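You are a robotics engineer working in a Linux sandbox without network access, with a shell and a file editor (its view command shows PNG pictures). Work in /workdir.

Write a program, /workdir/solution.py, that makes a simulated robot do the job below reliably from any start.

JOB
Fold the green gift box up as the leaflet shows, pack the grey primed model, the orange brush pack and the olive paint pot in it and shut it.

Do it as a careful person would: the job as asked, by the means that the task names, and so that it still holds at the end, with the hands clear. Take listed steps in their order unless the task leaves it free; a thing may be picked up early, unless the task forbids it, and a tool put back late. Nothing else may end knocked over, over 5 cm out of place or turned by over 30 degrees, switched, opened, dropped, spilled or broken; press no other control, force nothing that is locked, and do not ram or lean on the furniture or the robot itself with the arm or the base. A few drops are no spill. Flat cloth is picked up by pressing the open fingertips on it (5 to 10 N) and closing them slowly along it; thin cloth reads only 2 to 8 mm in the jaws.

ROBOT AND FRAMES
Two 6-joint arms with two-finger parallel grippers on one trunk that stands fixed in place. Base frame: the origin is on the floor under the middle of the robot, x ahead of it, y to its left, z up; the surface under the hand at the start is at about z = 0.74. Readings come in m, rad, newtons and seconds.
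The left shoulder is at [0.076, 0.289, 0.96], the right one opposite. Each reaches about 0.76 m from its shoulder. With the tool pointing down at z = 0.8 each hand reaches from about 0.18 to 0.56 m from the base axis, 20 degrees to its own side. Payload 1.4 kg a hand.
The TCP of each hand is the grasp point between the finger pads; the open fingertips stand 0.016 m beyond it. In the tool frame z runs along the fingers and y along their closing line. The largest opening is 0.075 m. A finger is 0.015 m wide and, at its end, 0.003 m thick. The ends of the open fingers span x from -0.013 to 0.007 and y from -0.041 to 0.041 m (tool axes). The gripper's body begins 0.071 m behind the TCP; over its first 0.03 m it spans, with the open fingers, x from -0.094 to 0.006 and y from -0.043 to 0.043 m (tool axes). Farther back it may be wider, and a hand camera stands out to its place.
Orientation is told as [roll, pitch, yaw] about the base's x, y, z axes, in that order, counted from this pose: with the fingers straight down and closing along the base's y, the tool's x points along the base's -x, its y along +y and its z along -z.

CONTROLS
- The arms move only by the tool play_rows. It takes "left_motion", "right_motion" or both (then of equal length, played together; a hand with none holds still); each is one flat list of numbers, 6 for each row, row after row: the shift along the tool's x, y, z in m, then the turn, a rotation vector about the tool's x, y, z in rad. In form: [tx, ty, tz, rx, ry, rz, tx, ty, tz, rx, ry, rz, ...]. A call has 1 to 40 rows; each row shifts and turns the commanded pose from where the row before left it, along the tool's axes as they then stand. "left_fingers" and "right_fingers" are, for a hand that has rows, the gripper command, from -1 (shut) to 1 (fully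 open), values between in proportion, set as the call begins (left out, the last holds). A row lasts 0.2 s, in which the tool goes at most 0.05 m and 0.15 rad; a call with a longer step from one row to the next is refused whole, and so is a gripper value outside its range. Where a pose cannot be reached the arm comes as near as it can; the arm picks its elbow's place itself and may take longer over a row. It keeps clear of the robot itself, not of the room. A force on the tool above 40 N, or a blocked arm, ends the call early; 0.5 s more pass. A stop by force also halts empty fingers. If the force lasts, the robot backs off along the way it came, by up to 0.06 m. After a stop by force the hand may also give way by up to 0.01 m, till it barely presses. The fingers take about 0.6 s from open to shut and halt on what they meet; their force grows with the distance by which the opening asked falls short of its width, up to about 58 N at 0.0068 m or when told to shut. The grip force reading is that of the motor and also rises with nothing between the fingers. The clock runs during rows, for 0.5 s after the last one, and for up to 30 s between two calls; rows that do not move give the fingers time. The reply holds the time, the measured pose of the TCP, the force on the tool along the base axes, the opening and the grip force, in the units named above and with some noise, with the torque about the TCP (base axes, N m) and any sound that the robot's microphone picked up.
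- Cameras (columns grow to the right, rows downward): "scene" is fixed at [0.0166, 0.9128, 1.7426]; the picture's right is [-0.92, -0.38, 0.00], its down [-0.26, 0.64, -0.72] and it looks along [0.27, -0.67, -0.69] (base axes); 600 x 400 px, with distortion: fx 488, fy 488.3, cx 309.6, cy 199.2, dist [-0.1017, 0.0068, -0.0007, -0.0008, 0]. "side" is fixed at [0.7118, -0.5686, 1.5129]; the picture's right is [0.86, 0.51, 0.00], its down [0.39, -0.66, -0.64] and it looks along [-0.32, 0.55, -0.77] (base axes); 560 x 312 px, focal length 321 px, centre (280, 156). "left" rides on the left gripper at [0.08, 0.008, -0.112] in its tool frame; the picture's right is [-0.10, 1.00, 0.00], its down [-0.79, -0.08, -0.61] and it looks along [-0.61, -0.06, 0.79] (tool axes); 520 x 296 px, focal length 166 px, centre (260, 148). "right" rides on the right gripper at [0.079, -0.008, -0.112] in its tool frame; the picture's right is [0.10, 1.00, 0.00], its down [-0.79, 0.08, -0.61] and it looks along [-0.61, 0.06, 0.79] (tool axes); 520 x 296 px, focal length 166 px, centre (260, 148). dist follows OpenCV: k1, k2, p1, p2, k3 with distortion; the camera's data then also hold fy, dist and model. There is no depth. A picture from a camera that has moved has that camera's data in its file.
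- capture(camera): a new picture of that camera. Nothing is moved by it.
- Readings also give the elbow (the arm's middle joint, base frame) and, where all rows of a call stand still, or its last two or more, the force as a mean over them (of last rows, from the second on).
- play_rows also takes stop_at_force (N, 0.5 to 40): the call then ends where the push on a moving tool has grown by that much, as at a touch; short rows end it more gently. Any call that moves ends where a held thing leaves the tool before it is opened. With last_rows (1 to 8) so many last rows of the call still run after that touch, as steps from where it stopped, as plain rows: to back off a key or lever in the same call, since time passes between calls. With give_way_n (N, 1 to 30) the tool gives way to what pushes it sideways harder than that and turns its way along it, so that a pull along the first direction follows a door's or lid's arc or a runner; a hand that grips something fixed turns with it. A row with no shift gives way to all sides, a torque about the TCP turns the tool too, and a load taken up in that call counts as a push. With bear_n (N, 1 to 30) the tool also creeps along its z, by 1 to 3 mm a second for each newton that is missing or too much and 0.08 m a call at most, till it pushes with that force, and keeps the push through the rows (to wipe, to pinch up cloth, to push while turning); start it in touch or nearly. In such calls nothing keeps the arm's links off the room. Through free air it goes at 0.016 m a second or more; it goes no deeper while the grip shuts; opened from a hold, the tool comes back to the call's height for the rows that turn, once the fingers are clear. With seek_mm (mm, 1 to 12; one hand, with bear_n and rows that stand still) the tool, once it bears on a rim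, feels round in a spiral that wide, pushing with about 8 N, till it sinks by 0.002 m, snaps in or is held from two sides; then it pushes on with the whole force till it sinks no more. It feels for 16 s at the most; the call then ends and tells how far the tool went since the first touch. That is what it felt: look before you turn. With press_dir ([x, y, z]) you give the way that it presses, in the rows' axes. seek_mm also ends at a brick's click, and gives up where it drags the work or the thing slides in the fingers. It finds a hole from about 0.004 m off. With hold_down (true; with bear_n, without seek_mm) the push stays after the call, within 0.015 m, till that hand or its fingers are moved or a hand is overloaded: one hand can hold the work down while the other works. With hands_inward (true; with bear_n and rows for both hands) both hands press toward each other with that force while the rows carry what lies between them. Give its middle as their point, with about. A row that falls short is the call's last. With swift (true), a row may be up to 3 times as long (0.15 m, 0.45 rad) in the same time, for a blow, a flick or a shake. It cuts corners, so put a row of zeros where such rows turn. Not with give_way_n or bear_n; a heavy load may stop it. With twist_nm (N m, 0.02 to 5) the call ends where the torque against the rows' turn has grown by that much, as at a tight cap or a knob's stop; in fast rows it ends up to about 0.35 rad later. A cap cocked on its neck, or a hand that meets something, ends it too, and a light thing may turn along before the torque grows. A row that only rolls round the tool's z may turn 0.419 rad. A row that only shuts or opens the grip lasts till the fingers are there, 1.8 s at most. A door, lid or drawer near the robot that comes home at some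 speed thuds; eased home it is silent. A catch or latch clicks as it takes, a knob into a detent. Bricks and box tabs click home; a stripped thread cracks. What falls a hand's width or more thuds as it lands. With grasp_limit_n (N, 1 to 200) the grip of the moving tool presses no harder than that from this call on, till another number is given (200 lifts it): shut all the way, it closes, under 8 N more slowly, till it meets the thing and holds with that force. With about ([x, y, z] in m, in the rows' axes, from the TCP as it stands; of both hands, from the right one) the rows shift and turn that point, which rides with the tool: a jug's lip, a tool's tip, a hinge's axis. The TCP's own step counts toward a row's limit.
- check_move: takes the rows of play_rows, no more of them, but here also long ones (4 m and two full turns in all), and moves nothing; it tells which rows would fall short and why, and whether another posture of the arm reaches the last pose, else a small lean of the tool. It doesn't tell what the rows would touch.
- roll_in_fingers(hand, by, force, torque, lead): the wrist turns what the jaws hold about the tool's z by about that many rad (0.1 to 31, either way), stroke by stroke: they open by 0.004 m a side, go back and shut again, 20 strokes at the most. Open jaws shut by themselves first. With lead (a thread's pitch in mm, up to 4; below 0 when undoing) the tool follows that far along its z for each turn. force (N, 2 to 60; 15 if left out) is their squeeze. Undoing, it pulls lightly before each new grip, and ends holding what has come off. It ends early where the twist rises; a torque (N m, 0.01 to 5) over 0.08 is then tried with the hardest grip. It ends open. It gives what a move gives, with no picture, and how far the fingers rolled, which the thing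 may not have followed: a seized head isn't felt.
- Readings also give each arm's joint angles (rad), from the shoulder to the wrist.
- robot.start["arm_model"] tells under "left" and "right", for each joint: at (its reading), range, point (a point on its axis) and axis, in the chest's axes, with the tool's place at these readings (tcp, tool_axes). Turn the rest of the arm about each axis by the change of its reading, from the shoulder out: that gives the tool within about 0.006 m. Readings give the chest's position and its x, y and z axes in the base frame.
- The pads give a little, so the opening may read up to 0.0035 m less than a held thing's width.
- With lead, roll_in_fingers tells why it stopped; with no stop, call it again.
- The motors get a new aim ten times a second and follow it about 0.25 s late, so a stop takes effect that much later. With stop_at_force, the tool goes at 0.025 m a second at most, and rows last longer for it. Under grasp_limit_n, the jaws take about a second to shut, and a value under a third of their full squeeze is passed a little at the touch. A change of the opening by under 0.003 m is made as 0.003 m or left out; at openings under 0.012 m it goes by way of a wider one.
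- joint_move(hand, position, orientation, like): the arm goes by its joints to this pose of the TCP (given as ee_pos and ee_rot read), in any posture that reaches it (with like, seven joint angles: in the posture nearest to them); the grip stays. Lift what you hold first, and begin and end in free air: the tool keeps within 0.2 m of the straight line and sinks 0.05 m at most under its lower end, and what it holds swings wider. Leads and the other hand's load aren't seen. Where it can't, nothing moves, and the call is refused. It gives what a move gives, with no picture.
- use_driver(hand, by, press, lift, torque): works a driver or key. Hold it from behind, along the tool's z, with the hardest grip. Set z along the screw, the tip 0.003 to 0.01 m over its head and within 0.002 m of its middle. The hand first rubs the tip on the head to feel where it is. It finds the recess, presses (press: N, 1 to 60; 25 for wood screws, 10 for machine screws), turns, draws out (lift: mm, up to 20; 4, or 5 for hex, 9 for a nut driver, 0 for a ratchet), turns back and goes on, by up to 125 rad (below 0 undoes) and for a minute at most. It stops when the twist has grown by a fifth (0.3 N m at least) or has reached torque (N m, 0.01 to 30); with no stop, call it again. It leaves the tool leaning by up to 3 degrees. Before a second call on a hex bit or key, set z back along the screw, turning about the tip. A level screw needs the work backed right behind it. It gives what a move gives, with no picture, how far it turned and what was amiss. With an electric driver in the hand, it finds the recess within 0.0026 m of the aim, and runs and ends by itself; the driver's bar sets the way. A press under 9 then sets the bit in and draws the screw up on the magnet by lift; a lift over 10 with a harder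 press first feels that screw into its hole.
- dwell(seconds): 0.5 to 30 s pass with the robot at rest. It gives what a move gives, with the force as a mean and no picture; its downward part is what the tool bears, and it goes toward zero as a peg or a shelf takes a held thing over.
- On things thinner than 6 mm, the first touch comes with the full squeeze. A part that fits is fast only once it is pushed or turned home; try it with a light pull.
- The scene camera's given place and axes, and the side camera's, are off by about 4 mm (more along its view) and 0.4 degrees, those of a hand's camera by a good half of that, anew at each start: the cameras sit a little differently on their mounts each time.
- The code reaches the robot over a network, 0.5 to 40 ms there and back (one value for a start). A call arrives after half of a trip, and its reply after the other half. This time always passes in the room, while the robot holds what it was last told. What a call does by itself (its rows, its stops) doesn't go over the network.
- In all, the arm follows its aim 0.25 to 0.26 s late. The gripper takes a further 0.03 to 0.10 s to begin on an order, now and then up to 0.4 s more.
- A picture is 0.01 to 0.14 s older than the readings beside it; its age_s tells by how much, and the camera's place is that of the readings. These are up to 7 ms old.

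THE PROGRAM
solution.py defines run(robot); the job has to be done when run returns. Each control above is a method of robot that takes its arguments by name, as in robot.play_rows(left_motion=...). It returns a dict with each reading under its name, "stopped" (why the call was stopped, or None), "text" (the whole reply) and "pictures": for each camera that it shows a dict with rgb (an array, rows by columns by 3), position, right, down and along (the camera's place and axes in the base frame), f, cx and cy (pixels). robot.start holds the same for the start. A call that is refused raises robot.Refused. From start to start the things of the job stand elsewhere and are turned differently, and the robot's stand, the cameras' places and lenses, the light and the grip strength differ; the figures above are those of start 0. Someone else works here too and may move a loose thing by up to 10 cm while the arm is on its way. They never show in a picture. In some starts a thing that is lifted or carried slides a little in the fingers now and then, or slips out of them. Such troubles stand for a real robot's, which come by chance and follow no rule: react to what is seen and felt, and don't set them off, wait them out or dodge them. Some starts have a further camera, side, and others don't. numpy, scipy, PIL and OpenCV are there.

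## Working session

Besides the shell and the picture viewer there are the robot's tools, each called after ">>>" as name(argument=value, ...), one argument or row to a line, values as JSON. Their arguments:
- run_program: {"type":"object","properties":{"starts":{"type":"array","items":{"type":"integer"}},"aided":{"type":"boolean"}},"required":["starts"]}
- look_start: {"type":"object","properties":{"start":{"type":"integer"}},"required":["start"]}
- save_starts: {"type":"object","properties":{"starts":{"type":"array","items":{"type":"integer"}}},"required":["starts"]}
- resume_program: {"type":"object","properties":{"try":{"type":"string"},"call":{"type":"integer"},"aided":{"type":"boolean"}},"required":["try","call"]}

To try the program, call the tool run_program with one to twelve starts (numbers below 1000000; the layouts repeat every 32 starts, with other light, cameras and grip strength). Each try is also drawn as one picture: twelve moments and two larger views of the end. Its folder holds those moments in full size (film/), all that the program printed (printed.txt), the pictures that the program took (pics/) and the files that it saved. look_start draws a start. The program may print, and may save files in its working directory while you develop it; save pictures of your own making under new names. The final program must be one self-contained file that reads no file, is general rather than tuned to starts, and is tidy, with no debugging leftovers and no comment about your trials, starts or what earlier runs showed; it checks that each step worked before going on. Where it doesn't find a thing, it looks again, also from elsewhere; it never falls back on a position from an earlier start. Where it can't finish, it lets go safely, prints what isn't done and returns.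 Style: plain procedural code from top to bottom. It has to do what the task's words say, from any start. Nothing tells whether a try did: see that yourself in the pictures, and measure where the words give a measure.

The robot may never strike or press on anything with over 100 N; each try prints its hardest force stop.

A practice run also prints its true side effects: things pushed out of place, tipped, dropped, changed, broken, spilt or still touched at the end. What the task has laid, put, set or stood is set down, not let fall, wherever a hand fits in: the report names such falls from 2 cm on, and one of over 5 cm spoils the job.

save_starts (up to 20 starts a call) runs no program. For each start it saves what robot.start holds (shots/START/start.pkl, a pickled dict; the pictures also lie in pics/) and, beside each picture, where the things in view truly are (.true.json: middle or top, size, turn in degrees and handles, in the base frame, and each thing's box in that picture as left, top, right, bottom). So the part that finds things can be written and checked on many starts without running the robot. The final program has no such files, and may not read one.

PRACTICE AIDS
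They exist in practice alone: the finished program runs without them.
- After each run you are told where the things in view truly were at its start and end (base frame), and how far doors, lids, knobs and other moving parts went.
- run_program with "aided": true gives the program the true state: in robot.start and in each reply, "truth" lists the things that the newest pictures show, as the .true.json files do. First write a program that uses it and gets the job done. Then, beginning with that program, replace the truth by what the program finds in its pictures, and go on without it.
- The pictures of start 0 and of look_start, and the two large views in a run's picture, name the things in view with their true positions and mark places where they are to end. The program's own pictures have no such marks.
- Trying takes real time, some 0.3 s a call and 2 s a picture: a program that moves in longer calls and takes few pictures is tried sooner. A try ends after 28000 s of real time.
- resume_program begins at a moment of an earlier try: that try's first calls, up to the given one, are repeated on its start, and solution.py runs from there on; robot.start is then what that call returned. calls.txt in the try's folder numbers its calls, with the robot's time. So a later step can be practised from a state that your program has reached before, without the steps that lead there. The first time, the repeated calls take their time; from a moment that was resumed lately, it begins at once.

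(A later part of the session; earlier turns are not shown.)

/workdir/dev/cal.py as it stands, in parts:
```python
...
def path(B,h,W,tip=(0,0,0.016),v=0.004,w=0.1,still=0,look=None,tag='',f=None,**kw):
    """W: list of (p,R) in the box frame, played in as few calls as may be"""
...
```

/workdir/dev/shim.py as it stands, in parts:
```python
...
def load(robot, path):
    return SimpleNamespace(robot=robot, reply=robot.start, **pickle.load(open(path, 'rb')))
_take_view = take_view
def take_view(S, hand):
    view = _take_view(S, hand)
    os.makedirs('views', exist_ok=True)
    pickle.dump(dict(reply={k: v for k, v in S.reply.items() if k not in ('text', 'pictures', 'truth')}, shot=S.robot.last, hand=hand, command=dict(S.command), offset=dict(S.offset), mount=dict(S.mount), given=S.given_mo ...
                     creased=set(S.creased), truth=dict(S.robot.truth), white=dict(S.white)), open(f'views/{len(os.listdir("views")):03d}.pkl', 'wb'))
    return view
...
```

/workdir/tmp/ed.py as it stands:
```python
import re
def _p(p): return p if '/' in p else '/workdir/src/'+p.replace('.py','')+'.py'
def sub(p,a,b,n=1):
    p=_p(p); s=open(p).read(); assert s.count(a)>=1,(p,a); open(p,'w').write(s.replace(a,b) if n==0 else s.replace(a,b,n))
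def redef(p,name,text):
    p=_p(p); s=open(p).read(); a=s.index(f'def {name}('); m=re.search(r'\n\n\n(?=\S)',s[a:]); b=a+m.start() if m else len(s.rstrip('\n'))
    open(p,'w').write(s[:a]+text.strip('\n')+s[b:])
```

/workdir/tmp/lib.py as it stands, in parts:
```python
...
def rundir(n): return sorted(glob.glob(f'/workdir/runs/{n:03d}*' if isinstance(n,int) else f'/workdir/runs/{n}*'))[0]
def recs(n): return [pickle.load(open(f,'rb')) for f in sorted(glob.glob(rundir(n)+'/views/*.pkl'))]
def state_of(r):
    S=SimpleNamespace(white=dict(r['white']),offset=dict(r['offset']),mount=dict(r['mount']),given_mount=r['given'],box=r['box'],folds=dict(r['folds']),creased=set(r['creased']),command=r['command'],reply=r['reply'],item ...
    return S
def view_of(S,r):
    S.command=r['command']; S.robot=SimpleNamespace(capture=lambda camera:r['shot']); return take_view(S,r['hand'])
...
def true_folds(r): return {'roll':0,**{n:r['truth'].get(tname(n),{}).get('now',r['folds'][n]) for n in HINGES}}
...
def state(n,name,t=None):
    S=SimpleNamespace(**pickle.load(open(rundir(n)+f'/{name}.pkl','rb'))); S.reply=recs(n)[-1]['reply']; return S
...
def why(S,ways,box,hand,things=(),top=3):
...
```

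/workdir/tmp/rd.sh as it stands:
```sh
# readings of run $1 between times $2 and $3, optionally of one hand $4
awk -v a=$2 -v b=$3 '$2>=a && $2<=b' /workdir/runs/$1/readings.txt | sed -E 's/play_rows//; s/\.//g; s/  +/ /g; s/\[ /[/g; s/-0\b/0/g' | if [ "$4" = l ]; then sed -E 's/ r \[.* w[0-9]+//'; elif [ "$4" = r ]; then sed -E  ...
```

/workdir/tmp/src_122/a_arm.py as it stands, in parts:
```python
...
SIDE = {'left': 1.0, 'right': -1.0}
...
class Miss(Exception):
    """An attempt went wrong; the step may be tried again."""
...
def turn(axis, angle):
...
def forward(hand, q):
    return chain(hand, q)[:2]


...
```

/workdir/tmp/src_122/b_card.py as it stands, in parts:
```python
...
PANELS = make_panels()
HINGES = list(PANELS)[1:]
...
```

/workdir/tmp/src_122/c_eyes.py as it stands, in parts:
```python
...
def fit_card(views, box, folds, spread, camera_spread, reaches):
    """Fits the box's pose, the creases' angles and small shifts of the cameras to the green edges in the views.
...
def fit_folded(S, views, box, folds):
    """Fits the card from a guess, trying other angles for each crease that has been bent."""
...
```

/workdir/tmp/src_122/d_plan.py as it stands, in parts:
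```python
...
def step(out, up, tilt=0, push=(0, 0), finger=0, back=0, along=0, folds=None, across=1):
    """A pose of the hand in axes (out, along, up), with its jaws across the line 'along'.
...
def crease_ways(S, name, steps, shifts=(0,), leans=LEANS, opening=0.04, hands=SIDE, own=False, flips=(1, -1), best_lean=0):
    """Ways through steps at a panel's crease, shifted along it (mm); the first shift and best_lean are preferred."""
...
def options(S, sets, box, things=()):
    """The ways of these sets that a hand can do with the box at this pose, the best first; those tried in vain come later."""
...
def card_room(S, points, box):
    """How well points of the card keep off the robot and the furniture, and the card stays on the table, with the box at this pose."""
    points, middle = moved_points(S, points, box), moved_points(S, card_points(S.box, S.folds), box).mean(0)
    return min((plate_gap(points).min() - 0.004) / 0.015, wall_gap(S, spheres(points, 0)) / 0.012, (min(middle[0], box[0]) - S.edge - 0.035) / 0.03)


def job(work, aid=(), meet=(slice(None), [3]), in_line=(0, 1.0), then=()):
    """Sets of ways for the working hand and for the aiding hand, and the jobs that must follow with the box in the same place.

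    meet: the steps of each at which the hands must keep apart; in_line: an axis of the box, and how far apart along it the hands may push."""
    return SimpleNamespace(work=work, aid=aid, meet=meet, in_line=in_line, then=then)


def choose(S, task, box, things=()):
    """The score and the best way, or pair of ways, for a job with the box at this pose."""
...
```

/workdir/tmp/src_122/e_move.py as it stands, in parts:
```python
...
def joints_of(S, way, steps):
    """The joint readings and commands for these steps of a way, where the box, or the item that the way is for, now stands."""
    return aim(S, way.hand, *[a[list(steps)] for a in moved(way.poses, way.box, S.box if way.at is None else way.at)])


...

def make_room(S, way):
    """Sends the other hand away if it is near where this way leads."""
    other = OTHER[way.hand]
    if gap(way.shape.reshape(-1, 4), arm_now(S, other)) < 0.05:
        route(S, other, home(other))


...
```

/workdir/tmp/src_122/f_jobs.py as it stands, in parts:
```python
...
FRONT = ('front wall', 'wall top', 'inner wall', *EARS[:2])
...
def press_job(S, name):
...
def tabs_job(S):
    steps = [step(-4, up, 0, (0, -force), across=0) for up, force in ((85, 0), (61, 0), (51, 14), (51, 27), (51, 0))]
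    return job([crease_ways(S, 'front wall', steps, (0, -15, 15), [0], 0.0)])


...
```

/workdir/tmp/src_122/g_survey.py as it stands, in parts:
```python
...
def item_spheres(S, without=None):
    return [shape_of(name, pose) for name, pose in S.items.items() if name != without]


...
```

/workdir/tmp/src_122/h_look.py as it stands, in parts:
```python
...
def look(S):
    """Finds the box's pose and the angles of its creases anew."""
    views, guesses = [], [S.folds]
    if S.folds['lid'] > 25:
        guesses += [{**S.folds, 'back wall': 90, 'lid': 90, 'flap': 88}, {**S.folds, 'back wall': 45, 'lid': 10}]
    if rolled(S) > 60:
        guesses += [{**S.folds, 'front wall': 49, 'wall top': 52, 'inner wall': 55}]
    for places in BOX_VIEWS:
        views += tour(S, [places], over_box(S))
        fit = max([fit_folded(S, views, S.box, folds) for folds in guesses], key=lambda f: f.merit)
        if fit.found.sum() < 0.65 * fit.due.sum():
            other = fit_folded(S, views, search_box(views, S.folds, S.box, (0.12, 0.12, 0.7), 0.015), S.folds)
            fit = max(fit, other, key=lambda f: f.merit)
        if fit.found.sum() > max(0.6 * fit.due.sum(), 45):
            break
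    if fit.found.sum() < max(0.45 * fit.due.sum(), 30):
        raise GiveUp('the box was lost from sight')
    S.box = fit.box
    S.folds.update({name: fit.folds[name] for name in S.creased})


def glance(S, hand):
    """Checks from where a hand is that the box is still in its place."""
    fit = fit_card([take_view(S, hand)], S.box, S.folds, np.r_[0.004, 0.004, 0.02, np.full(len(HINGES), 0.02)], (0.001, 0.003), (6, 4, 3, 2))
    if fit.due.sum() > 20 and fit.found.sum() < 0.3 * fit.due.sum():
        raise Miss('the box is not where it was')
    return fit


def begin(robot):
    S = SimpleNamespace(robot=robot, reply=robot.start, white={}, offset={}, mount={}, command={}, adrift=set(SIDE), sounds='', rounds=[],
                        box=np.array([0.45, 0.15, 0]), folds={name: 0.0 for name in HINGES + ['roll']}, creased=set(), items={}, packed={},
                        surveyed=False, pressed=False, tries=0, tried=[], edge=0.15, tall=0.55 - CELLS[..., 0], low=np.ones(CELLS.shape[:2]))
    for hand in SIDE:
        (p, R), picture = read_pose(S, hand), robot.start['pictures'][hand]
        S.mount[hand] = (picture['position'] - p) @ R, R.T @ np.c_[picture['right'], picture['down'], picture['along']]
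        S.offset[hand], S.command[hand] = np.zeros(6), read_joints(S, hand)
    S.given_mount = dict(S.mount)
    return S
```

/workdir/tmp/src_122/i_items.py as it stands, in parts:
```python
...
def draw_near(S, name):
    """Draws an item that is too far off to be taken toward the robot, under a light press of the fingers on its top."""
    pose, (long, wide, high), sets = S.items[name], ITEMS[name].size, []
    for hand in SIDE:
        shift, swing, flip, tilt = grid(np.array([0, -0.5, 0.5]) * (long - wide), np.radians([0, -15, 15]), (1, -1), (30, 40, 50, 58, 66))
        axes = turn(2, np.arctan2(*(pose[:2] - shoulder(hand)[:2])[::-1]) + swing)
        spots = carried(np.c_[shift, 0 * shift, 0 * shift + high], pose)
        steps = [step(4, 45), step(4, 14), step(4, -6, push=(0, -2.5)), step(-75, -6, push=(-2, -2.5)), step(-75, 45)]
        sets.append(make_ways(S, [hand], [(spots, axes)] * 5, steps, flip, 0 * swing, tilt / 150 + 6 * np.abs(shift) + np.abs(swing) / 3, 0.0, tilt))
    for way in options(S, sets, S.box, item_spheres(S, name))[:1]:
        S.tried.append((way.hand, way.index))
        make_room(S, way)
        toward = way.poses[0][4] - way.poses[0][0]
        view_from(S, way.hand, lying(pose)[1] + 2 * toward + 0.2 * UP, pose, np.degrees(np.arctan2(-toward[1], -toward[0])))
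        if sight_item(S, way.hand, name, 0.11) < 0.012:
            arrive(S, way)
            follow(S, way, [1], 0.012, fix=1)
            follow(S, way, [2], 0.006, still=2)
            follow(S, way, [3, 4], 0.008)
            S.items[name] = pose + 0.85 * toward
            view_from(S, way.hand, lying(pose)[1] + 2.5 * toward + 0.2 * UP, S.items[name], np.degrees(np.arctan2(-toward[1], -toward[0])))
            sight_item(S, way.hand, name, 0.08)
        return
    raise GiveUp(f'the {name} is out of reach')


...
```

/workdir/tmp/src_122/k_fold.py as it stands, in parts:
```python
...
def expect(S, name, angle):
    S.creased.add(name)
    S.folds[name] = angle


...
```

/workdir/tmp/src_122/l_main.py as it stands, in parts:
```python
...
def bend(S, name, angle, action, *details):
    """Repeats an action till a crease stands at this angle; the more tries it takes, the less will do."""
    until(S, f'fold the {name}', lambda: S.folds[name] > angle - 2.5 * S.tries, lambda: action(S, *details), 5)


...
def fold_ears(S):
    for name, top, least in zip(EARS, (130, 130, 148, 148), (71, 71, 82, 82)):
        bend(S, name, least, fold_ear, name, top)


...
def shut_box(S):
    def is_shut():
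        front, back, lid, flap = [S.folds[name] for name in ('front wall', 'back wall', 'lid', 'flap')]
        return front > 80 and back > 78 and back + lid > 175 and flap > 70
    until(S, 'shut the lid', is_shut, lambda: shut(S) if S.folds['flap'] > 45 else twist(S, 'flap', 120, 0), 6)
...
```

```bash
cd /workdir; grep -H '!!' runs/122_start*/log.txt | cut -c1-260 | sed 's/runs.122_//; s/(the readings are from after the stop); the commanded pose is now the measured one//'; echo; awk '/## 3/{f=1} f' runs/122_start37/log.txt | grep -v glance | cut -c1-170 | head -50
```

```text
start29/log.txt:1454s !! GiveUp the hands do not reach the box as they must ['prepare:1645']
start36/log.txt:166s !! Miss stopped in row 40 (right hand): the arm was blocked (hand on something outside); the commanded pose is now the measured one ['slide:1588', 'together:845', 'play:726']
start36/log.txt:1064s !! Miss right hand out of reach, approached as far as the arm can: row 3 (row 3: the arm would meet the other arm; short by 0.007 m and 0.0 rad) ['twist:1903', 'leave_wall:1861', 'follow:837', 'play:726']
start36/log.txt:1523s !! GiveUp the hands do not reach the box as they must ['prepare:1645']
start37/log.txt:445s !! Miss the fingers missed the card ['move_box:1619', 'drag:1606', 'hold_wall:1855', 'grip_card:1668']
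start37/log.txt:777s !! Miss the fingers missed the card ['raise_front:1772', 'grip_card:1668']
start37/log.txt:813s !! Miss the fingers missed the card ['raise_front:1772', 'grip_card:1668']
start37/log.txt:848s !! Miss the fingers missed the card ['raise_front:1772', 'grip_card:1668']
start37/log.txt:916s !! Miss the fingers missed the card ['raise_front:1772', 'grip_card:1668']
start37/log.txt:1013s !! Miss the fingers missed the card ['raise_front:1772', 'grip_card:1668']
start39/log.txt:1255s !! Miss the box is not where it was ['glance:1304']
start39/log.txt:1311s !! Miss the box is not where it was ['glance:1304']
start39/log.txt:1334s !! Miss the box is not where it was ['glance:1304']
start39/log.txt:1356s !! Miss the box is not where it was ['glance:1304']
start39/log.txt:1378s !! Miss the box is not where it was ['glance:1304']
start39/log.txt:1401s !! Miss the box is not where it was ['glance:1304']
start39/log.txt:1423s !! Miss the box is not where it was ['glance:1304']
start40/log.txt:1165s !! Miss the fingers missed the card ['twist:1895', 'grip_card:1668']
start46/log.txt:60s !! Miss the model is not between the fingers ['carry_item:1452']
start46/log.txt:449s !! Miss stopped in row 7 (left hand): the force on the tool passed its limit at 40 N  ['raise_near_side:1726', 'follow:837', 'play:726']
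start46/log.txt:1614s !! GiveUp the hands do not reach the box as they must ['prepare:1645']
start53/log.txt:713s !! Miss left hand out of reach, approached as far as the arm can: row 6 (row 6: joint 4 at its end (1 is at the shoulder); short by 0.016 m and 0.122 rad) ['straighten:1793', 'arrive:868', 'route:795', 'play:726']

212s ## 3 fold_sides call 123 real 203
212s raise_far_side
218s   prepare l20:0.80 r16:0.69
277s   look box 0.423 0.087 31 off [3.3 5.5 1.4] NS=14 FS=67 wt0
277s raise_near_side
281s   prepare l40:0.66 r249:0.80
319s   look box 0.429 0.087 30 off [3.  7.4 1.8] NS=68 FS=66 wt0
319s press_side far side
322s   prepare l21:0.80 r250:0.80
378s   look box 0.426 0.087 31 off [3.  6.9 1.8] NS=68 FS=89 FF=-16 FB=-13 wt0
378s press_side near side
378s   prepare r7:0.80 l130:0.80
433s   look box 0.426 0.088 31 off [2.6 7.5 1.8] NS=89(60) FS=89 NF=-21(0) FF=-16 NB=-22(0) FB=-13 wt0
433s ## 4 fold_ears call 206 real 458
433s fold_ear far front ear 130
433s   best_place 0.80 [ 0.4    0.04  -0.087]
433s move_box [ 0.4    0.04  -0.087]
445s !! Miss the fingers missed the card ['move_box:1619', 'drag:1606', 'hold_wall:1855', 'grip_card:1668']
445s let_go
469s   look box 0.427 0.086 31 off [3.6 6.  1.6] NS=53 FS=89 NF=0 FF=-13 NB=1 FB=-12 wt0
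469s fold_ear far front ear 130
469s   best_place 0.80 [ 0.385  0.04  -0.087]
469s move_box [ 0.385  0.04  -0.087]
495s   look box 0.385 0.042 -5 off [4.5 5.8 1.2] NS=51 FS=88 NF=2 FF=-14 NB=1 FB=-13 wt0
495s   prepare r16:0.80 l440:0.80
544s   look box 0.385 0.042 -5 off [4.6 6.  1.4] NS=51 FS=88 NF=1 FF=78 NB=1 FB=-12 wt0
544s fold_ear near front ear 130
544s   best_place 0.80 [0.415 0.04  0.033]
544s move_box [0.415 0.04  0.033]
571s   look box 0.413 0.038 1 off [4.4 5.2 1.1] NS=52 FS=88 NF=-2 FF=78 NB=1 FB=-12 wt0
571s   prepare r11:0.55 l285:0.80
630s   look box 0.418 0.046 3 off [3.3 6.6 1. ] NS=68 FS=87 NF=76 FF=78 NB=0 FB=-12 wt0
630s fold_ear far back ear 148
633s   prepare l3:0.80 r420:0.80
684s   look box 0.418 0.046 3 off [3.3 7.3 1.7] NS=68 FS=87 NF=77 FF=78 NB=0 FB=87 wt0
684s fold_ear near back ear 148
688s   prepare l5:0.80 r250:0.80
742s   look box 0.417 0.047 3 off [2.4 6.7 0.9] NS=69 FS=87 NF=76 FF=77 NB=87 FB=87 wt0
742s ## 5 fold_front call 338 real 840
742s raise_front
742s   best_place 0.73 [ 0.4    0.04  -0.087]
742s move_box [ 0.4    0.04  -0.087]
765s   look box 0.401 0.039 -5 off [4.1 6.4 1. ] NS=68 FS=87 NF=77 FF=78 NB=86 FB=87 wt0
769s   prepare r10:0.80 l62:0.66
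777s !! Miss the fingers missed the card ['raise_front:1772', 'grip_card:1668']
777s let_go
794s   look box 0.414 0.040 -3 off [2.8 6.9 0.9] NS=54 FS=87 NF=77 FF=78 NB=87 FB=87 wt0
794s raise_front
794s   best_place 0.39 [ 0.4    0.02  -0.087]
805s   prepare r11:0.80 l9:0.61
```

```bash
cd /workdir; awk '/## 6/{f=1} f' runs/122_start39/log.txt | grep -v 'xglance' | cut -c1-190 | head -80; grep take_bear runs/122_start39/log.txt
```

```text
823s ## 6 lock_front call 358 real 974
823s lock
823s roll_in
823s   best_place 0.14 [ 0.4    0.04  -0.087]
857s   prepare r27:0.80 l88:0.14
861s   glance 122/137 [ 0.8 -2.9 -0.1]
  >> play_rows 898.1 heard: click, click
915s   prepare l2:0.80
936s   look box 0.395 0.042 -2 off [-20.   -8.9  -2.4] NS=91 FS=89 NF=90 FF=90 NB=86 FB=88 FW=90 WT=89(94) IW=90(85) wt94
936s ## 7 fold_back call 390 real 1125
936s raise_back
941s   prepare l20:0.80 r27:0.80
946s   glance 108/123 [ 0.2 -1.7 -0.4]
1009s   look box 0.397 0.042 -2 off [-20.   -9.8  -2. ] NB=87 FB=88 FW=90 BW=39(-0) LID=-1 FL=0 wt93
1009s ## 8 fold_lid call 415 real 1214
1009s twist far wing 105 0
1009s   best_place 0.80 [0.42  0.04  0.297]
1009s move_box [0.42  0.04  0.297]
1014s   glance 129/186 [-1.  -3.2 -0.3]
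1028s   look box 0.418 0.040 17 off [-19.9 -10.7  -2.6] NB=88 FB=88 FW=91 BW=38 LID=-0 FL=-0 wt92
1028s   prepare l0:0.80 r17:0.80
1032s   glance 148/193 [ 2.2 -1.4 -0.4]
1061s   look box 0.417 0.040 18 off [-18.8 -10.8  -2.1] NB=88 FB=88 FW=91 BW=36 LID=-1 FWi=52 FL=-1 wt92
1061s twist far wing 152 20
1066s   prepare l26:0.80 r18:0.80
1070s   glance 143/190 [-1.2 -2.7 -0.3]
1120s   look box 0.420 0.040 18 off [-19.1 -10.4  -2.5] NB=88 FB=87 FW=92(89) BW=30 LID=-1 FWi=91 FL=-3(0) wt91
1120s twist near wing 105 0
1120s   best_place 0.80 [0.435 0.04  0.177]
1120s move_box [0.435 0.04  0.177]
1124s   glance 153/193 [ 1.  -0.9 -0.2]
1138s   look box 0.436 0.040 11 off [-19.3 -10.9  -2.3] NB=87 FB=88 FW=90 BW=30 LID=-2 FWi=89 FL=-1 wt91
1138s   prepare l52:0.76 r17:0.80
1141s   glance 151/197 [ 1.6 -2.4 -0.6]
1175s   look box 0.435 0.040 11 off [-19.7 -11.4  -3. ] NB=88 FB=89 FW=91 BW=30 LID=-1 NW=53 FWi=90 FL=-2 wt90
1175s twist near wing 152 20
1175s   best_place 0.80 [0.405 0.04  0.417]
1175s move_box [0.405 0.04  0.417]
1179s   glance 155/195 [ 1.4 -1.8 -0.3]
1193s   look box 0.408 0.037 24 off [-18.8 -10.6  -2.3] NB=88 FB=89 FW=88 BW=29 LID=-1 NW=52 FWi=91 FL=-3(0) wt89
1198s   prepare l61:0.72 r7:0.80
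1202s   glance 123/153 [ 7.   4.6 -0.1]
1251s   look box 0.403 0.033 24 off [-23.2 -14.3  -2.7] NB=90 FB=88 FW=89 BW=23 LID=-3 NW=91 FWi=91 FL=-9(0) wt89
1251s twist flap 120 0
1251s   prepare l5:0.80 r7:0.80
1255s !! Miss the box is not where it was ['glance:1304']
1255s let_go
1274s   look box 0.408 0.035 25 off [-18.4 -11.8  -2.4] NB=88 FB=88 FW=89 BW=23 LID=-2 NW=90 FWi=92 FL=-3(0) wt89
1274s twist flap 120 0
1274s   prepare l27:0.80 r17:0.80
1277s   glance 145/193 [ 4.1  2.7 -0.1]
1308s   look box 0.408 0.034 25 off [-18.3 -11.6  -2.7] NB=88 FB=87 FW=89 BW=22 LID=-3(-0) NW=90 FWi=90 FL=60 wt89
1308s ## 9 pack_items call 584 real 1519
1308s lock
1308s   best_place 0.80 [ 0.4    0.04  -0.087]
1308s move_box [ 0.4    0.04  -0.087]
1311s !! Miss the box is not where it was ['glance:1304']
1311s let_go
1330s   look box 0.408 0.034 25 off [-17.9 -11.9  -2.7] NB=87 FB=87 FW=88 BW=22 LID=-3 NW=90 FWi=91 FL=60 wt89
1330s lock
1330s   best_place 0.80 [ 0.4    0.04  -0.087]
1330s move_box [ 0.4    0.04  -0.087]
1334s !! Miss the box is not where it was ['glance:1304']
1334s let_go
1353s   look box 0.408 0.034 25 off [-17.9 -12.2  -2.8] NB=88 FB=87 FW=89 BW=23 LID=-4(-0) NW=90 FWi=91 FL=60 wt89
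1353s lock
1353s   best_place 0.80 [ 0.4    0.04  -0.087]
1353s move_box [ 0.4    0.04  -0.087]
1356s !! Miss the box is not where it was ['glance:1304']
1356s let_go
1375s   look box 0.408 0.034 25 off [-18.2 -12.1  -2.7] NB=87 FB=88 FW=89 BW=23 LID=-3(-0) NW=90 FWi=91 FL=60 wt89
1375s lock
1375s   best_place 0.80 [ 0.4    0.04  -0.087]
1375s move_box [ 0.4    0.04  -0.087]
1378s !! Miss the box is not where it was ['glance:1304']
1378s let_go
1398s   look box 0.408 0.034 25 off [-18.2 -12.1  -2.7] NB=87 FB=87 FW=89 BW=23 LID=-3(-0) NW=90 FWi=91 FL=60 wt89
1398s lock
1398s   best_place 0.80 [ 0.4    0.04  -0.087]
1398s move_box [ 0.4    0.04  -0.087]
39s   take_bearings 9 box 0.362 0.153 1 off [-17.6 -11.3  -2.4] wt0 {'l': [-2.4, -1.5, 1.2, 1.1, 0.2, 3.0], 'r': [-3.1, -0.8, 1.9, 8.1, 2.1, -2.1]}
240s   take_bearings 10 box 0.411 0.083 32 off [-17.1 -11.6  -2.4] wt0 {'l': [-2.0, -1.0, 0.4, 1.3, 0.2, 3.6], 'r': [-3.2, 0.5, 0.5, 8.9, 2.2, -2.0]}
```

```bash
cd /workdir; sh tmp/rd.sh 122_start37 378 433; echo; grep -A2 'press_side near' runs/122_start*/log.txt | grep -E 'prepare' | cut -c1-80; for s in 29 36 39 40 41 43 46 47 48 50 53; do grep -A4 'press_side near' runs/122_start$s/log.txt | grep look | head -1 | cut -c1-120; done; cat tmp/v.py
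```

```text
190 3802 l [343 217 817] F[1 0 0] w00 r [323 -10 963] F[1 0 -1] w00 
192 3812 l [345 216 767] F[-1 0 2] w00 r [323 -10 963] F[1 1 1] w00 
193 3820 l [345 219 765] F[-1 0 0] w00 r [323 -10 963] F[1 1 0] w00 
194 3837 l [344 215 756] F[2 2 18] w00 r [323 -10 963] F[2 0 0] w00 
195 3877 l [344 216 756] F[3 0 16] w00 r [294 4 843] F[0 0 1] w00 
196 3901 l [344 216 756] F[3 0 17] w00 r [360 48 811] F[-3 -3 0] w00 
197 3910 l [344 216 756] F[3 0 17] w00 r [374 52 805] F[-2 -1 0] w00 
198 3919 l [344 216 756] F[2 1 18] w00 r [366 46 803] F[-2 -2 1] w00 
199 3935 l [344 216 756] F[3 1 18] w00 r [369 37 761] F[-2 -1 6] w00 
200 4220 dwell l [344 216 756] F[4 0 18] w00 r [369 37 761] F[-2 0 6] w00 
201 4241 l [344 216 756] F[3 0 18] w00 r [321 20 837] F[-1 -1 -2] w00 
202 4259 l [344 220 814] F[1 -1 -2] w00 r [321 20 837] F[0 0 0] w00 
203 4283 l [332 253 957] F[0 -1 -1] w00 r [321 20 837] F[1 0 -1] w00 
205 4326 l [332 253 957] F[0 -1 0] w00 r [320 -10 963] F[0 0 -2] w00 

runs/122_start29/log.txt-382s   prepare r2:0.80 l460:0.80
runs/122_start36/log.txt-435s   prepare r2:0.80 l460:0.80
runs/122_start37/log.txt-378s   prepare r7:0.80 l130:0.80
runs/122_start39/log.txt-407s   prepare r7:0.80 l440:0.80
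runs/122_start40/log.txt-468s   prepare r2:0.80 l460:0.80
runs/122_start41/log.txt-375s   prepare r7:0.80 l130:0.80
runs/122_start43/log.txt-687s   prepare r22:0.80 l460:0.80
runs/122_start46/log.txt-570s   prepare r7:0.80 l130:0.80
runs/122_start47/log.txt-443s   prepare r7:0.80 l130:0.80
runs/122_start48/log.txt-464s   prepare r2:0.80 l460:0.80
runs/122_start50/log.txt-474s   prepare r2:0.80 l460:0.80
runs/122_start53/log.txt-347s   prepare r2:0.80 l460:0.80
436s   look box 0.416 0.088 33 off [2.9 4.9 0.4] NS=97 FS=89 NF=-38 FF=-16(-13) NB=-36 FB=-12 wt0
490s   look box 0.430 0.079 34 off [-7.6  4.7  0.9] NS=96 FS=89 NF=-33 FF=-15 NB=-31 FB=-12 wt0
462s   look box 0.434 0.076 31 off [-16.3 -11.3  -2.2] NS=90 FS=90 NF=-17 FF=-18(-13) NB=-16 FB=-12 wt0
524s   look box 0.456 0.084 41 off [ 4.3 -5.7 -0.5] NS=97 FS=90 NF=-38 FF=-16(-13) NB=-37 FB=-12 wt0
430s   look box 0.446 0.085 32 off [-3.1 11.4  1.5] NS=98 FS=90 NF=-40 FF=-16 NB=-38 FB=-14 wt0
741s   look box 0.427 0.067 19 off [-1.3 10.6  2.3] NS=90 FS=89 NF=-14 FF=-17(-13) NB=-13 FB=-12 wt0
624s   look box 0.432 0.086 40 off [-1.9 14.1  1.8] NS=97 FS=89 NF=-39 FF=-13 NB=-36(-39) FB=-11 wt0
498s   look box 0.459 0.124 39 off [1.7 7.3 1.1] NS=97 FS=90 NF=-40 FF=-17(-14) NB=-38(-41) FB=-13 wt0
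518s   look box 0.419 0.087 32 off [ 3.9 -5.3 -1. ] NS=91 FS=90 NF=-22 FF=-19(-14) NB=-22 FB=-12 NW=0(19) wt0
531s   look box 0.464 0.088 39 off [ 7.7 -1.1  0.3] NS=98 FS=90 NF=-42 FF=-16(-12) NB=-39(-42) FB=-12 wt0
403s   look box 0.404 0.107 38 off [7.6 5.  1.1] NS=98 FS=90 NF=-41 FF=-17 NB=-39(-42) FB=-14 wt0
exec(open('/workdir/tmp/lib.py').read())
n,t=sys.argv[1],float(sys.argv[2]); R=[r for r in recs(n) if r['reply']['time']>t][:2]; ims=[]
for r in R:
    S=state_of(r); v=view_of(S,r); uv=pixels(v,np.r_[S.box[:2],TABLE+0.02]); k=float(sys.argv[3]) if len(sys.argv)>3 else 3
    ims.append(cv2.warpAffine(np.clip(v.rgb*1.2,0,255).astype(np.uint8),np.array([[k,0,260-k*uv[0]],[0,k,200-k*uv[1]]]),(520,400),flags=cv2.INTER_CUBIC))
sheet(ims,2)
```

```bash
cd /workdir; sh tmp/rd.sh 122_start41 384 402 r; echo; sh tmp/rd.sh 122_start39 416 434 r;echo;  sh tmp/rd.sh 122_start43 696 714 r; grep take_bear runs/122_start{37,41,43}/log.txt | cut -c1-220; sed -n '/^def aim/,/^$/p;/^def felt/,/^$/p' src/a_arm.py; cat tmp/lib.py | grep def
```

```text
197 3854 [327 -4 832] F[1 0 1] w00 
198 3878 [380 31 795] F[-4 -3 0] w00 
199 3887 [390 36 790] F[-4 -2 1] w00 
200 3896 [390 36 790] F[-4 -3 2] w00 
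201 3912 [397 40 781] F[-5 -3 16] w00 

212 4176 [320 42 842] F[0 1 -1] w00 
213 4200 [377 79 811] F[-7 -5 0] w00 
214 4209 [385 84 807] F[-3 -2 2] w00 
215 4219 [385 84 806] F[-3 -3 1] w00 
216 4236 [392 89 794] F[-3 1 14] w00 

361 6963 [292 -18 836] F[0 1 1] w00 
362 6987 [356 5 799] F[-3 -2 1] w00 
363 6996 [365 8 796] F[-4 -1 1] w00 
364 7005 [365 8 796] F[-2 0 2] w00 
365 7021 [370 10 781] F[-6 -3 14] w00 
runs/122_start37/log.txt:38s   take_bearings 10 box 0.511 0.116 12 off [-1.9  4.1  1.5] wt0 {'l': [1.4, -1.5, 1.3, 0.0, -0.5, -6.5], 'r': [0.7, 0.3, -0.0, -2.6, -1.4, 2.2]}
runs/122_start37/log.txt:212s   take_bearings 10 box 0.425 0.085 32 off [3.3 6.1 1.7] wt0 {'l': [2.0, -0.9, 0.6, 0.1, -0.4, -6.0], 'r': [1.1, 1.1, -0.8, -2.4, -1.9, 2.6]}
runs/122_start41/log.txt:39s   take_bearings 8 box 0.421 0.235 13 off [-10.4   7.    1.3] wt0 {'l': [1.6, -0.9, 1.1, 1.0, -0.7, -0.8], 'r': [0.9, -0.9, -0.5, -1.1, 1.3, -1.9]}
runs/122_start41/log.txt:209s   take_bearings 10 box 0.426 0.090 35 off [-3.1  8.8  1.5] wt0 {'l': [2.1, -0.7, 0.8, 1.0, -0.7, -0.5], 'r': [1.2, 0.2, -1.4, -0.8, 1.0, -1.8]}
runs/122_start43/log.txt:39s   take_bearings 9 box 0.359 0.144 13 off [-7.4  5.   2.1] wt0 {'l': [1.9, -2.2, 2.6, 0.4, -1.1, 3.0], 'r': [1.5, -0.5, -0.4, -2.1, 0.7, -3.9]}
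runs/122_start43/log.txt:462s   take_bearings 10 box 0.371 0.089 31 off [-2.1  7.9  1.4] wt0 {'l': [2.3, -1.2, 1.0, 1.2, -1.1, 3.4], 'r': [1.5, 0.5, -1.5, -1.6, 0.4, -3.7]}
def aim(S, hand, point, R, tip, force):
    """Joint readings that put the tool's point tip at point, and the command that makes it push with force there."""
    q = backward(hand, point - apply(R, tip), R)
    _, R, places, axes, _ = chain(hand, q)
    torque = apply(np.cross(axes, point[..., None, :] - places), force)
    rest = q - S.offset[hand] - sag(R, places, axes) + FLEX * torque
    return rest, rest + torque / STIFFNESS

def felt(S, hand, tip=TIP):
    """Where the tool's point tip is, and the force it pushes with, from how far the joints lag."""
    p, R, places, axes, _ = chain(hand, bent_joints(S, hand, read_joints(S, hand)) + S.offset[hand])
    levers = np.cross(axes, p + R @ tip - places) / FRICTION[:, None]
    return p + R @ tip, np.linalg.lstsq(levers, STIFFNESS * (S.command[hand] - read_joints(S, hand)) / FRICTION, rcond=None)[0]

def rundir(n): return sorted(glob.glob(f'/workdir/runs/{n:03d}*' if isinstance(n,int) else f'/workdir/runs/{n}*'))[0]
def recs(n): return [pickle.load(open(f,'rb')) for f in sorted(glob.glob(rundir(n)+'/views/*.pkl'))]
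def state_of(r):
def view_of(S,r):
def sheet(ims,cols,name='/workdir/tmp/a.png',scale=1):
def true_box(r):
def draw(view,box,folds,reach=3):
def surveyed(n):
def gauge(S,tb,t):
def item_error(S,tb,truth,n,pose):
def layout(s):
def tname(n): return n.replace('near','left').replace('far','right').replace('wing','lid wing').replace('flap','lid flap')
def true_folds(r): return {'roll':0,**{n:r['truth'].get(tname(n),{}).get('now',r['folds'][n]) for n in HINGES}}
def looks(n):
def errs(S,fit,r):
def state(n,name,t=None):
def at(n,t): return min(recs(n),key=lambda r:abs(r['reply']['time']-t))
def item_marks(im,v,name,p,k=2):
def why(S,ways,box,hand,things=(),top=3):
```

```bash
cd /workdir; export OMP_NUM_THREADS=1 OPENBLAS_NUM_THREADS=1; sed -n '/^def state(/,/^def at/p' tmp/lib.py; cat > tmp/p1.py <<'E'
exec(open('/workdir/tmp/lib.py').read())
import re
for s in sys.argv[1:]:
    n='122_start'+s; L=open(rundir(n)+'/log.txt').read()
    m=re.search(r'(\d+)s press_side near side\n(\d+)s   prepare r(\d+)',L); t0,t1,idx=map(int,m.groups())
    S=max([SimpleNamespace(**pickle.load(open(f,'rb'))) for f in glob.glob(rundir(n)+'/s0*.pkl') if pickle.load(open(f,'rb'))['when']<t0+1],key=lambda S:S.when); S.tries=0
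    w=[w for w in options(S,press_job(S,'near side').work,S.box) if w.hand=='right' and w.index==idx][0]
    rest,cmd=joints_of(S,w,range(10)); P=forward('right',rest)[0]; M=turn(2,S.box[2])
    R=[np.array(re.search(r' r \[(.*?)\]',l).group(1).split(),float) for l in open(rundir(n)+'/readings.txt') if t1+7<float(l.split()[1])<t1+22]
    R=[r for r in R if r[2]<900]
    print(s,idx,*[(((r+.5)-P[k]*1e3)@M).round().astype(int) for r,k in zip(R,(0,2,3,3,5))])
E
python3 tmp/p1.py 37 29 36 39 40 41 43 46 47 48 50 53
```

```text
def state(n,name,t=None):
    S=SimpleNamespace(**pickle.load(open(rundir(n)+f'/{name}.pkl','rb'))); S.reply=recs(n)[-1]['reply']; return S
def at(n,t): return min(recs(n),key=lambda r:abs(r['reply']['time']-t))
37 7 [-1 -1  3] [19  3  8] [21  0  4] [12 -1  2] [ -3  -9 -23]
29 2 [1 0 4] [8 1 5] [6 1 2] [7 1 2] [2 2 7]
36 2 [1 0 2] [7 2 2] [7 2 0] [6 2 0] [1 2 7]
39 7 [-2 -1 -2] [7 0 4] [5 0 2] [5 0 1] [1 1 6]
40 2 [ 0 -1  3] [8 0 5] [6 0 3] [7 0 3] [3 1 7]
41 7 [1 0 3] [5 2 4] [5 1 1] [5 1 1] [0 2 8]
43 22 [0 1 3] [10  2  4] [8 2 3] [8 2 3] [0 2 4]
46 7 [0 0 4] [ 5 -1  3] [ 4 -2 -1] [ 5 -1  0] [ 0 -1  7]
47 7 [0 3 1] [6 2 3] [6 2 0] [6 2 0] [0 2 7]
48 2 [ 2 -1  2] [6 1 1] [ 4  1 -3] [ 4  1 -3] [-3  1  5]
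50 2 [ 1 -2  4] [ 5 -1  5] [4 0 1] [5 0 1] [-1  1  8]
53 2 [0 0 2] [8 3 4] [5 3 2] [6 3 1] [1 3 8]
```

```bash
cd /workdir; export OMP_NUM_THREADS=1 OPENBLAS_NUM_THREADS=1; sed -n '/^def looks(/,/^def state(/p' tmp/lib.py; head -12 tmp/lib.py | cut -c1-220; sed -n '/^def fit_card/,/^def fit_folded/p' src/c_eyes.py
```

```text
def looks(n):
    """groups of consecutive views taken with the same guess"""
    R=recs(n); G=[]
    for r in R:
        if G and np.array_equal(G[-1][-1]['box'],r['box']) and G[-1][-1]['folds']==r['folds'] and r['shot']['pictures'][r['hand']]['position'][2]>0.97 and G[-1][-1]['shot']['pictures'][G[-1][-1]['hand']]['position'][2]>0.97: G[-1].append(r)
        else: G.append([r])
    return [g for g in G if len(g) in (2,4,6) and g[0]['hand']!=g[-1]['hand']]
def errs(S,fit,r):
    T=true_folds(r); return ' '.join(f"{SHORT[n]}{fit.folds[n]-T[n]:+.0f}" for n in HINGES if n in S.creased and abs(fit.folds[n]-T[n])>3)
def state(n,name,t=None):
import glob,pickle,sys,time,os
exec('\n\n'.join(open(f).read() for f in sorted(glob.glob('/workdir/src/*.py'))))
np.set_printoptions(precision=3,suppress=True,linewidth=200)
from PIL import Image
def rundir(n): return sorted(glob.glob(f'/workdir/runs/{n:03d}*' if isinstance(n,int) else f'/workdir/runs/{n}*'))[0]
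def recs(n): return [pickle.load(open(f,'rb')) for f in sorted(glob.glob(rundir(n)+'/views/*.pkl'))]
def state_of(r):
    S=SimpleNamespace(white=dict(r['white']),offset=dict(r['offset']),mount=dict(r['mount']),given_mount=r['given'],box=r['box'],folds=dict(r['folds']),creased=set(r['creased']),command=r['command'],reply=r['reply'],item
    return S
def view_of(S,r):
    S.command=r['command']; S.robot=SimpleNamespace(capture=lambda camera:r['shot']); return take_view(S,r['hand'])
def sheet(ims,cols,name='/workdir/tmp/a.png',scale=1):
def fit_card(views, box, folds, spread, camera_spread, reaches):
    """Fits the box's pose, the creases' angles and small shifts of the cameras to the green edges in the views.

    spread gives how unsure the pose (m, m, rad) and each angle (rad) are, camera_spread a camera's place and turn."""
    count = 3 + len(HINGES)
    prior = np.r_[spread, np.tile(np.repeat(camera_spread, 3), len(views))] ** -2.0
    x, fit = np.zeros(len(prior)), SimpleNamespace()
    for reach in (*reaches, None):
        fit.box, fit.folds = box + x[:3], {**folds, **{name: folds[name] + np.degrees(a) for name, a in zip(HINGES, x[3:])}}
        fit.views = [SimpleNamespace(**{**vars(view), 'position': view.position + d[:3], 'axes': Rotation.from_rotvec(d[3:]).as_matrix() @ view.axes})
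                     for view, d in zip(views, x[count:].reshape(-1, 6))]
        if reach is None:
            fit.found, fit.due = agreement(fit.views, fit.box, fit.folds)
            fit.merit = (1.4 * fit.found - 0.4 * fit.due).sum()
            return fit
        placed, rows = frames(fit.box, fit.folds), []
        pivots = np.array([placed[name][0] @ PANELS[name].crease + placed[name][1] for name in HINGES])
        axes = np.array([-placed[name][0] @ PANELS[name].axes[:, 1] for name in HINGES])
        for k, view in enumerate(fit.views):
            edges = expected_edges(view, placed)
            offset, p = edge_offsets(view, edges, reach), edges.points
            g = ((pixels(view, p[:, None] + 1e-5 * np.eye(3)) - edges.uv[:, None]) * edges.normal[:, None]).sum(-1) / 1e-5
            J = np.zeros((len(p), len(x)))
            J[:, :3] = np.c_[g[:, :2], np.cross(p - lying(fit.box)[1], g)[:, 2]]
            J[:, 3:count] = (np.cross(axes, p[:, None] - pivots) * g[:, None]).sum(-1) * CARRIES[edges.panel]
            J[:, count + 6 * k:count + 6 * k + 6] = -np.c_[g, np.cross(p - view.position, g)]
            rows.append([a[np.isfinite(offset)] for a in (J, offset, edges.weight)])
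        (J, offset, share), change = map(np.concatenate, zip(*rows)), 0 * x
        for scale in np.geomspace(reach, max(reach / 4, 0.6), 4):
            weight = share / (1 + ((offset - J @ change) / scale) ** 2) ** 2 / max(scale, 0.8) ** 2
            fit.information = J.T @ (J * weight[:, None]) + np.diag(prior)
            change = np.linalg.solve(fit.information, J.T @ (weight * offset) - prior * x)
        x = x + change


def search_box(views, folds, middle, spans, spacing):
    """The pose within spans (m, m, rad) of middle at which the card's outline best parts green from not green."""
    origin, rim = np.array([0.0, 0, 0]), np.flatnonzero(RIM.cut)[::3]
    M, t = [np.array(a)[RIM.panel[rim]] for a in zip(*frames(origin, folds).values())]
    points, outward = apply(M, RIM.point[rim]) + t - TABLE * UP, apply(M, RIM.outward[rim])
    for spans, size in ((spans, spacing), (spacing * np.array([1, 1, 6]), spacing / 3)):
        boxes = middle + np.stack(grid(*[np.arange(-span, span + 1e-6, d) for span, d in zip(spans, (size, size, 6 * size))]), 1)
        reach, score = 0.004 + 0.6 * size, 0
        for view in views:
            a, b = [pixels(view, carried(points + d * outward, boxes)) for d in (-reach, reach)]
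            contrast = np.clip(sample(view.green, a) - sample(view.green, b), -0.2, 0.2)
            score = score + ((contrast - 0.03) * sample(view.clear, a) * sample(view.clear, b)).sum(-1)
        middle = boxes[score.argmax()]
    return middle


def fit_folded(S, views, box, folds):
```

```bash
cd /workdir; export OMP_NUM_THREADS=1 OPENBLAS_NUM_THREADS=1; cat > tmp/e1.py <<'E'
import sys; sys.path.insert(0,'tmp')
from ed import *
sub('k_fold','''    S.creased.add(name)
    S.folds[name] = angle''','''    S.creased.add(name)
    S.before.setdefault(name, S.folds[name])
    S.folds[name] = angle''')
sub('h_look','''    views, guesses = [], [S.folds]
''','''    views, guesses = [], [S.folds] + [{**S.folds, **S.before}] * bool(S.before)
''')
sub('h_look','''    """Finds the box's pose and the angles of its creases anew."""''','''    """Finds the box's pose and the angles of its creases anew; a fold may have gone as expected, have failed, or have sprung back."""''')
sub('h_look','''    S.box = fit.box
    S.folds.update''','''    S.box, S.before = fit.box, {}
    S.folds.update''')
redef('h_look','glance','''
def glance(S, hand):
    """Checks from where a hand is that the box is still in its place; a doubt that a look has just laid to rest is not raised again."""
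    fit = fit_card([take_view(S, hand)], S.box, S.folds, np.r_[0.004, 0.004, 0.02, np.full(len(HINGES), 0.02)], (0.001, 0.003), (6, 4, 3, 2))
    S.doubt[hand] = fit.due.sum() > 20 and fit.found.sum() < 0.3 * fit.due.sum() and not S.doubt.get(hand)
    if S.doubt[hand]:
        raise Miss('the box is not where it was')
    return fit
''')
sub('h_look',"surveyed=False, pressed=False,","before={}, doubt={}, surveyed=False, pressed=False,")
sub('j_box','''            make_room(S, way)
            hold_wall''','''            S.tried.append((way.hand, way.index))
            make_room(S, way)
            hold_wall''')
sub('l_main','flap > 70','flap > 55')
sub('l_main','''        bend(S, name, least, fold_ear''','''        if name in FRONT:
            bend(S, PANELS[name].parent, 78, press_side, PANELS[name].parent)
        bend(S, name, least, fold_ear''')
sub('/workdir/dev/shim.py',"return SimpleNamespace(robot=robot, reply=robot.start, **pickle.load(open(path, 'rb')))","return SimpleNamespace(robot=robot, reply=robot.start, **{'before': {}, 'doubt': {}, **pickle.load(open(path, 'rb'))})")
E
python3 tmp/e1.py
cat > tmp/p2.py <<'E'
exec(open('/workdir/tmp/lib.py').read())
n=sys.argv[1]; t=float(sys.argv[2])
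R=recs(n); G=[r for r in R if t-12<r['reply']['time']<=t+1][-2:]
S=state_of(G[0]); V=[view_of(S,r) for r in G]; T=true_folds(G[-1])
for g in ({},{'near side':68,'near front ear':0,'near back ear':0}):
    f=fit_folded(S,V,S.box,{**S.folds,**g}); print(f.merit,f.found.sum(),f.due.sum(),{k:round(f.folds[k]) for k in S.creased}, f.found.round(), f.due.round())
S=state('122_start39','s0584')
task=tabs_job(S); print(card_room(S,task.work[0].card,S.box))
for h in SIDE: why(S,task.work[0],S.box,h,item_spheres(S))
E
python3 tmp/p2.py 122_start37 433
```

```text
140.65599420968152 188.41797244469802 307.8229180322391 {'far side': 89, 'far back ear': -13, 'near side': 89, 'near back ear': -21, 'far front ear': -16, 'near front ear': -21} [ 5. 22.  9.  9.  3. 11.  3.  3.  1. 40.  3.  5. 33. 27. 16.] [11. 30. 48. 15. 23. 14. 28.  4.  2. 41.  7.  7. 34. 27. 16.]
193.687470071182 216.42319844100052 273.26251936554684 {'far side': 88, 'far back ear': -13, 'near side': 64, 'near back ear': 1, 'far front ear': -17, 'near front ear': 0} [ 9. 22. 13.  9. 12. 11. 10.  7.  2. 37.  3.  4. 33. 29. 16.] [17. 30. 26. 14. 16. 13. 14. 12.  2. 39.  3.  7. 34. 29. 16.]
3.4819584328713185
  left 3 -0.81 {'joint': (-0.81, 4), 'lag': (0.49, 3)}
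  left 2 -0.81 {'joint': (-0.81, 4), 'lag': (0.49, 3)}
  left 1 -0.81 {'joint': (-0.81, 4), 'lag': (0.4, 3)}
  right 3 0.10 {'lag': (0.1, 3)}
  right 2 0.10 {'lag': (0.1, 3)}
  right 1 -0.13 {'lag': (-0.13, 3)}
```

```bash
cd /workdir; export OMP_NUM_THREADS=1 OPENBLAS_NUM_THREADS=1; sed -e 's/near side/far side/g; s/prepare r(/prepare l(/; s/right/left/g; s/r. r \\\[/r'"'"' l \\[/' tmp/p1.py > tmp/p3.py; python3 tmp/p3.py 37 29 36 39 40 41 43 46 47 48 50 53; for s in 29 36 40 41 43 46 47 48 50 53; do awk '/## 9/{f=1} /## 10/{f=0} f' runs/122_start$s/log.txt | grep -cE 'move_box'; done | xargs
```

```text
37 21 [ 0 -2 -1] [-2  2 -3] [-2  3 -5] [-3  3 -3] [1 0 5]
29 1 [ 2 -2  0] [-2  2 -4] [ 0  2 -5] [ 0  3 -5] [3 1 3]
36 1 [-1  2  0] [-3  2 -2] [-1  1 -4] [-1  1 -4] [2 0 4]
39 21 [ 2 -1  3] [-2  0 -1] [-1  1 -3] [-1  1 -3] [3 0 5]
40 21 [ 3 -2 -1] [-2  3 -4] [-1  3 -4] [-1  3 -4] [4 2 5]
41 21 [2 2 3] [-5  1 -2] [-3  2 -4] [-3  2 -3] [1 0 4]
43 20 [ 2 -2 -2] [ 2  0 -4] [ 2  0 -3] [-1  1 -3] [ 9 -2  5]
46 20 [3 2 3] [-3  1 -3] [-2  1 -5] [-2  1 -4] [2 1 3]
47 21 [ 0 -1  1] [-2  3 -3] [-2  3 -5] [-2  2 -3] [2 2 5]
48 1 [-1  2  0] [-3  2 -3] [ 0  3 -4] [-1  2 -2] [3 2 6]
50 20 [ 0  2 -1] [-3  3 -5] [ 0  4 -5] [ 0  5 -4] [5 3 3]
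53 2 [-1  5 -1] [-5  4 -1] [-2  4 -2] [-2  4 -2] [1 2 5]
1 1 1 0 1 0 1 1 1 1
```

```bash
cd /workdir; export OMP_NUM_THREADS=1 OPENBLAS_NUM_THREADS=1; cat > tmp/p2.py <<'E'
exec(open('/workdir/tmp/lib.py').read())
for s in (29,36,39,40,41,43,46,47,48,50,53):
    S=state(f'122_start{s}','stage9'); S.tried=[]; out=[]
    for F in (27,25,23):
      for tilts in ((0,),(0,-12,12)):
        sets=[crease_ways(S,'front wall',[step(-4, up, tilt, (0, -force), across=0) for up, force in ((85, 0), (61, 0), (51, 14), (51, F), (51, 0))],(0,-15,15),[0],0.0) for tilt in tilts]
        sc,w=choose(S,job(sets),S.box,item_spheres(S)); out.append(f'{sc:.2f}{w[0].hand[0] if w else ""}')
    print(s,S.box.round(3),out)
E
python3 tmp/p2.py
```

```text
29 [0.414 0.044 0.58 ] ['0.36r', '0.55r', '0.72r', '0.80r', '0.80r', '0.80r']
36 [0.403 0.043 0.434] ['0.38r', '0.76r', '0.74r', '0.80r', '0.80r', '0.80r']
39 [0.408 0.034 0.442] ['0.10r', '0.41r', '0.49r', '0.77r', '0.80r', '0.80r']
40 [0.438 0.039 0.323] ['0.09r', '0.51r', '0.47r', '0.80r', '0.80r', '0.80r']
41 [0.404 0.041 0.435] ['0.50r', '0.80r', '0.80r', '0.80r', '0.80r', '0.80r']
43 [0.415 0.05  0.331] ['0.32r', '0.71r', '0.68r', '0.78r', '0.80r', '0.80r']
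46 [0.405 0.041 0.431] ['0.52r', '0.80r', '0.80r', '0.80r', '0.80r', '0.80r']
47 [0.436 0.045 0.563] ['0.10r', '0.30r', '0.48r', '0.67r', '0.80r', '0.80r']
48 [0.419 0.045 0.563] ['0.16r', '0.40r', '0.54r', '0.76r', '0.80r', '0.80r']
50 [0.425 0.035 0.565] ['0.24r', '0.43r', '0.61r', '0.75r', '0.75r', '0.75r']
53 [0.417 0.039 0.303] ['0.43r', '0.80r', '0.79r', '0.80r', '0.80r', '0.80r']
```

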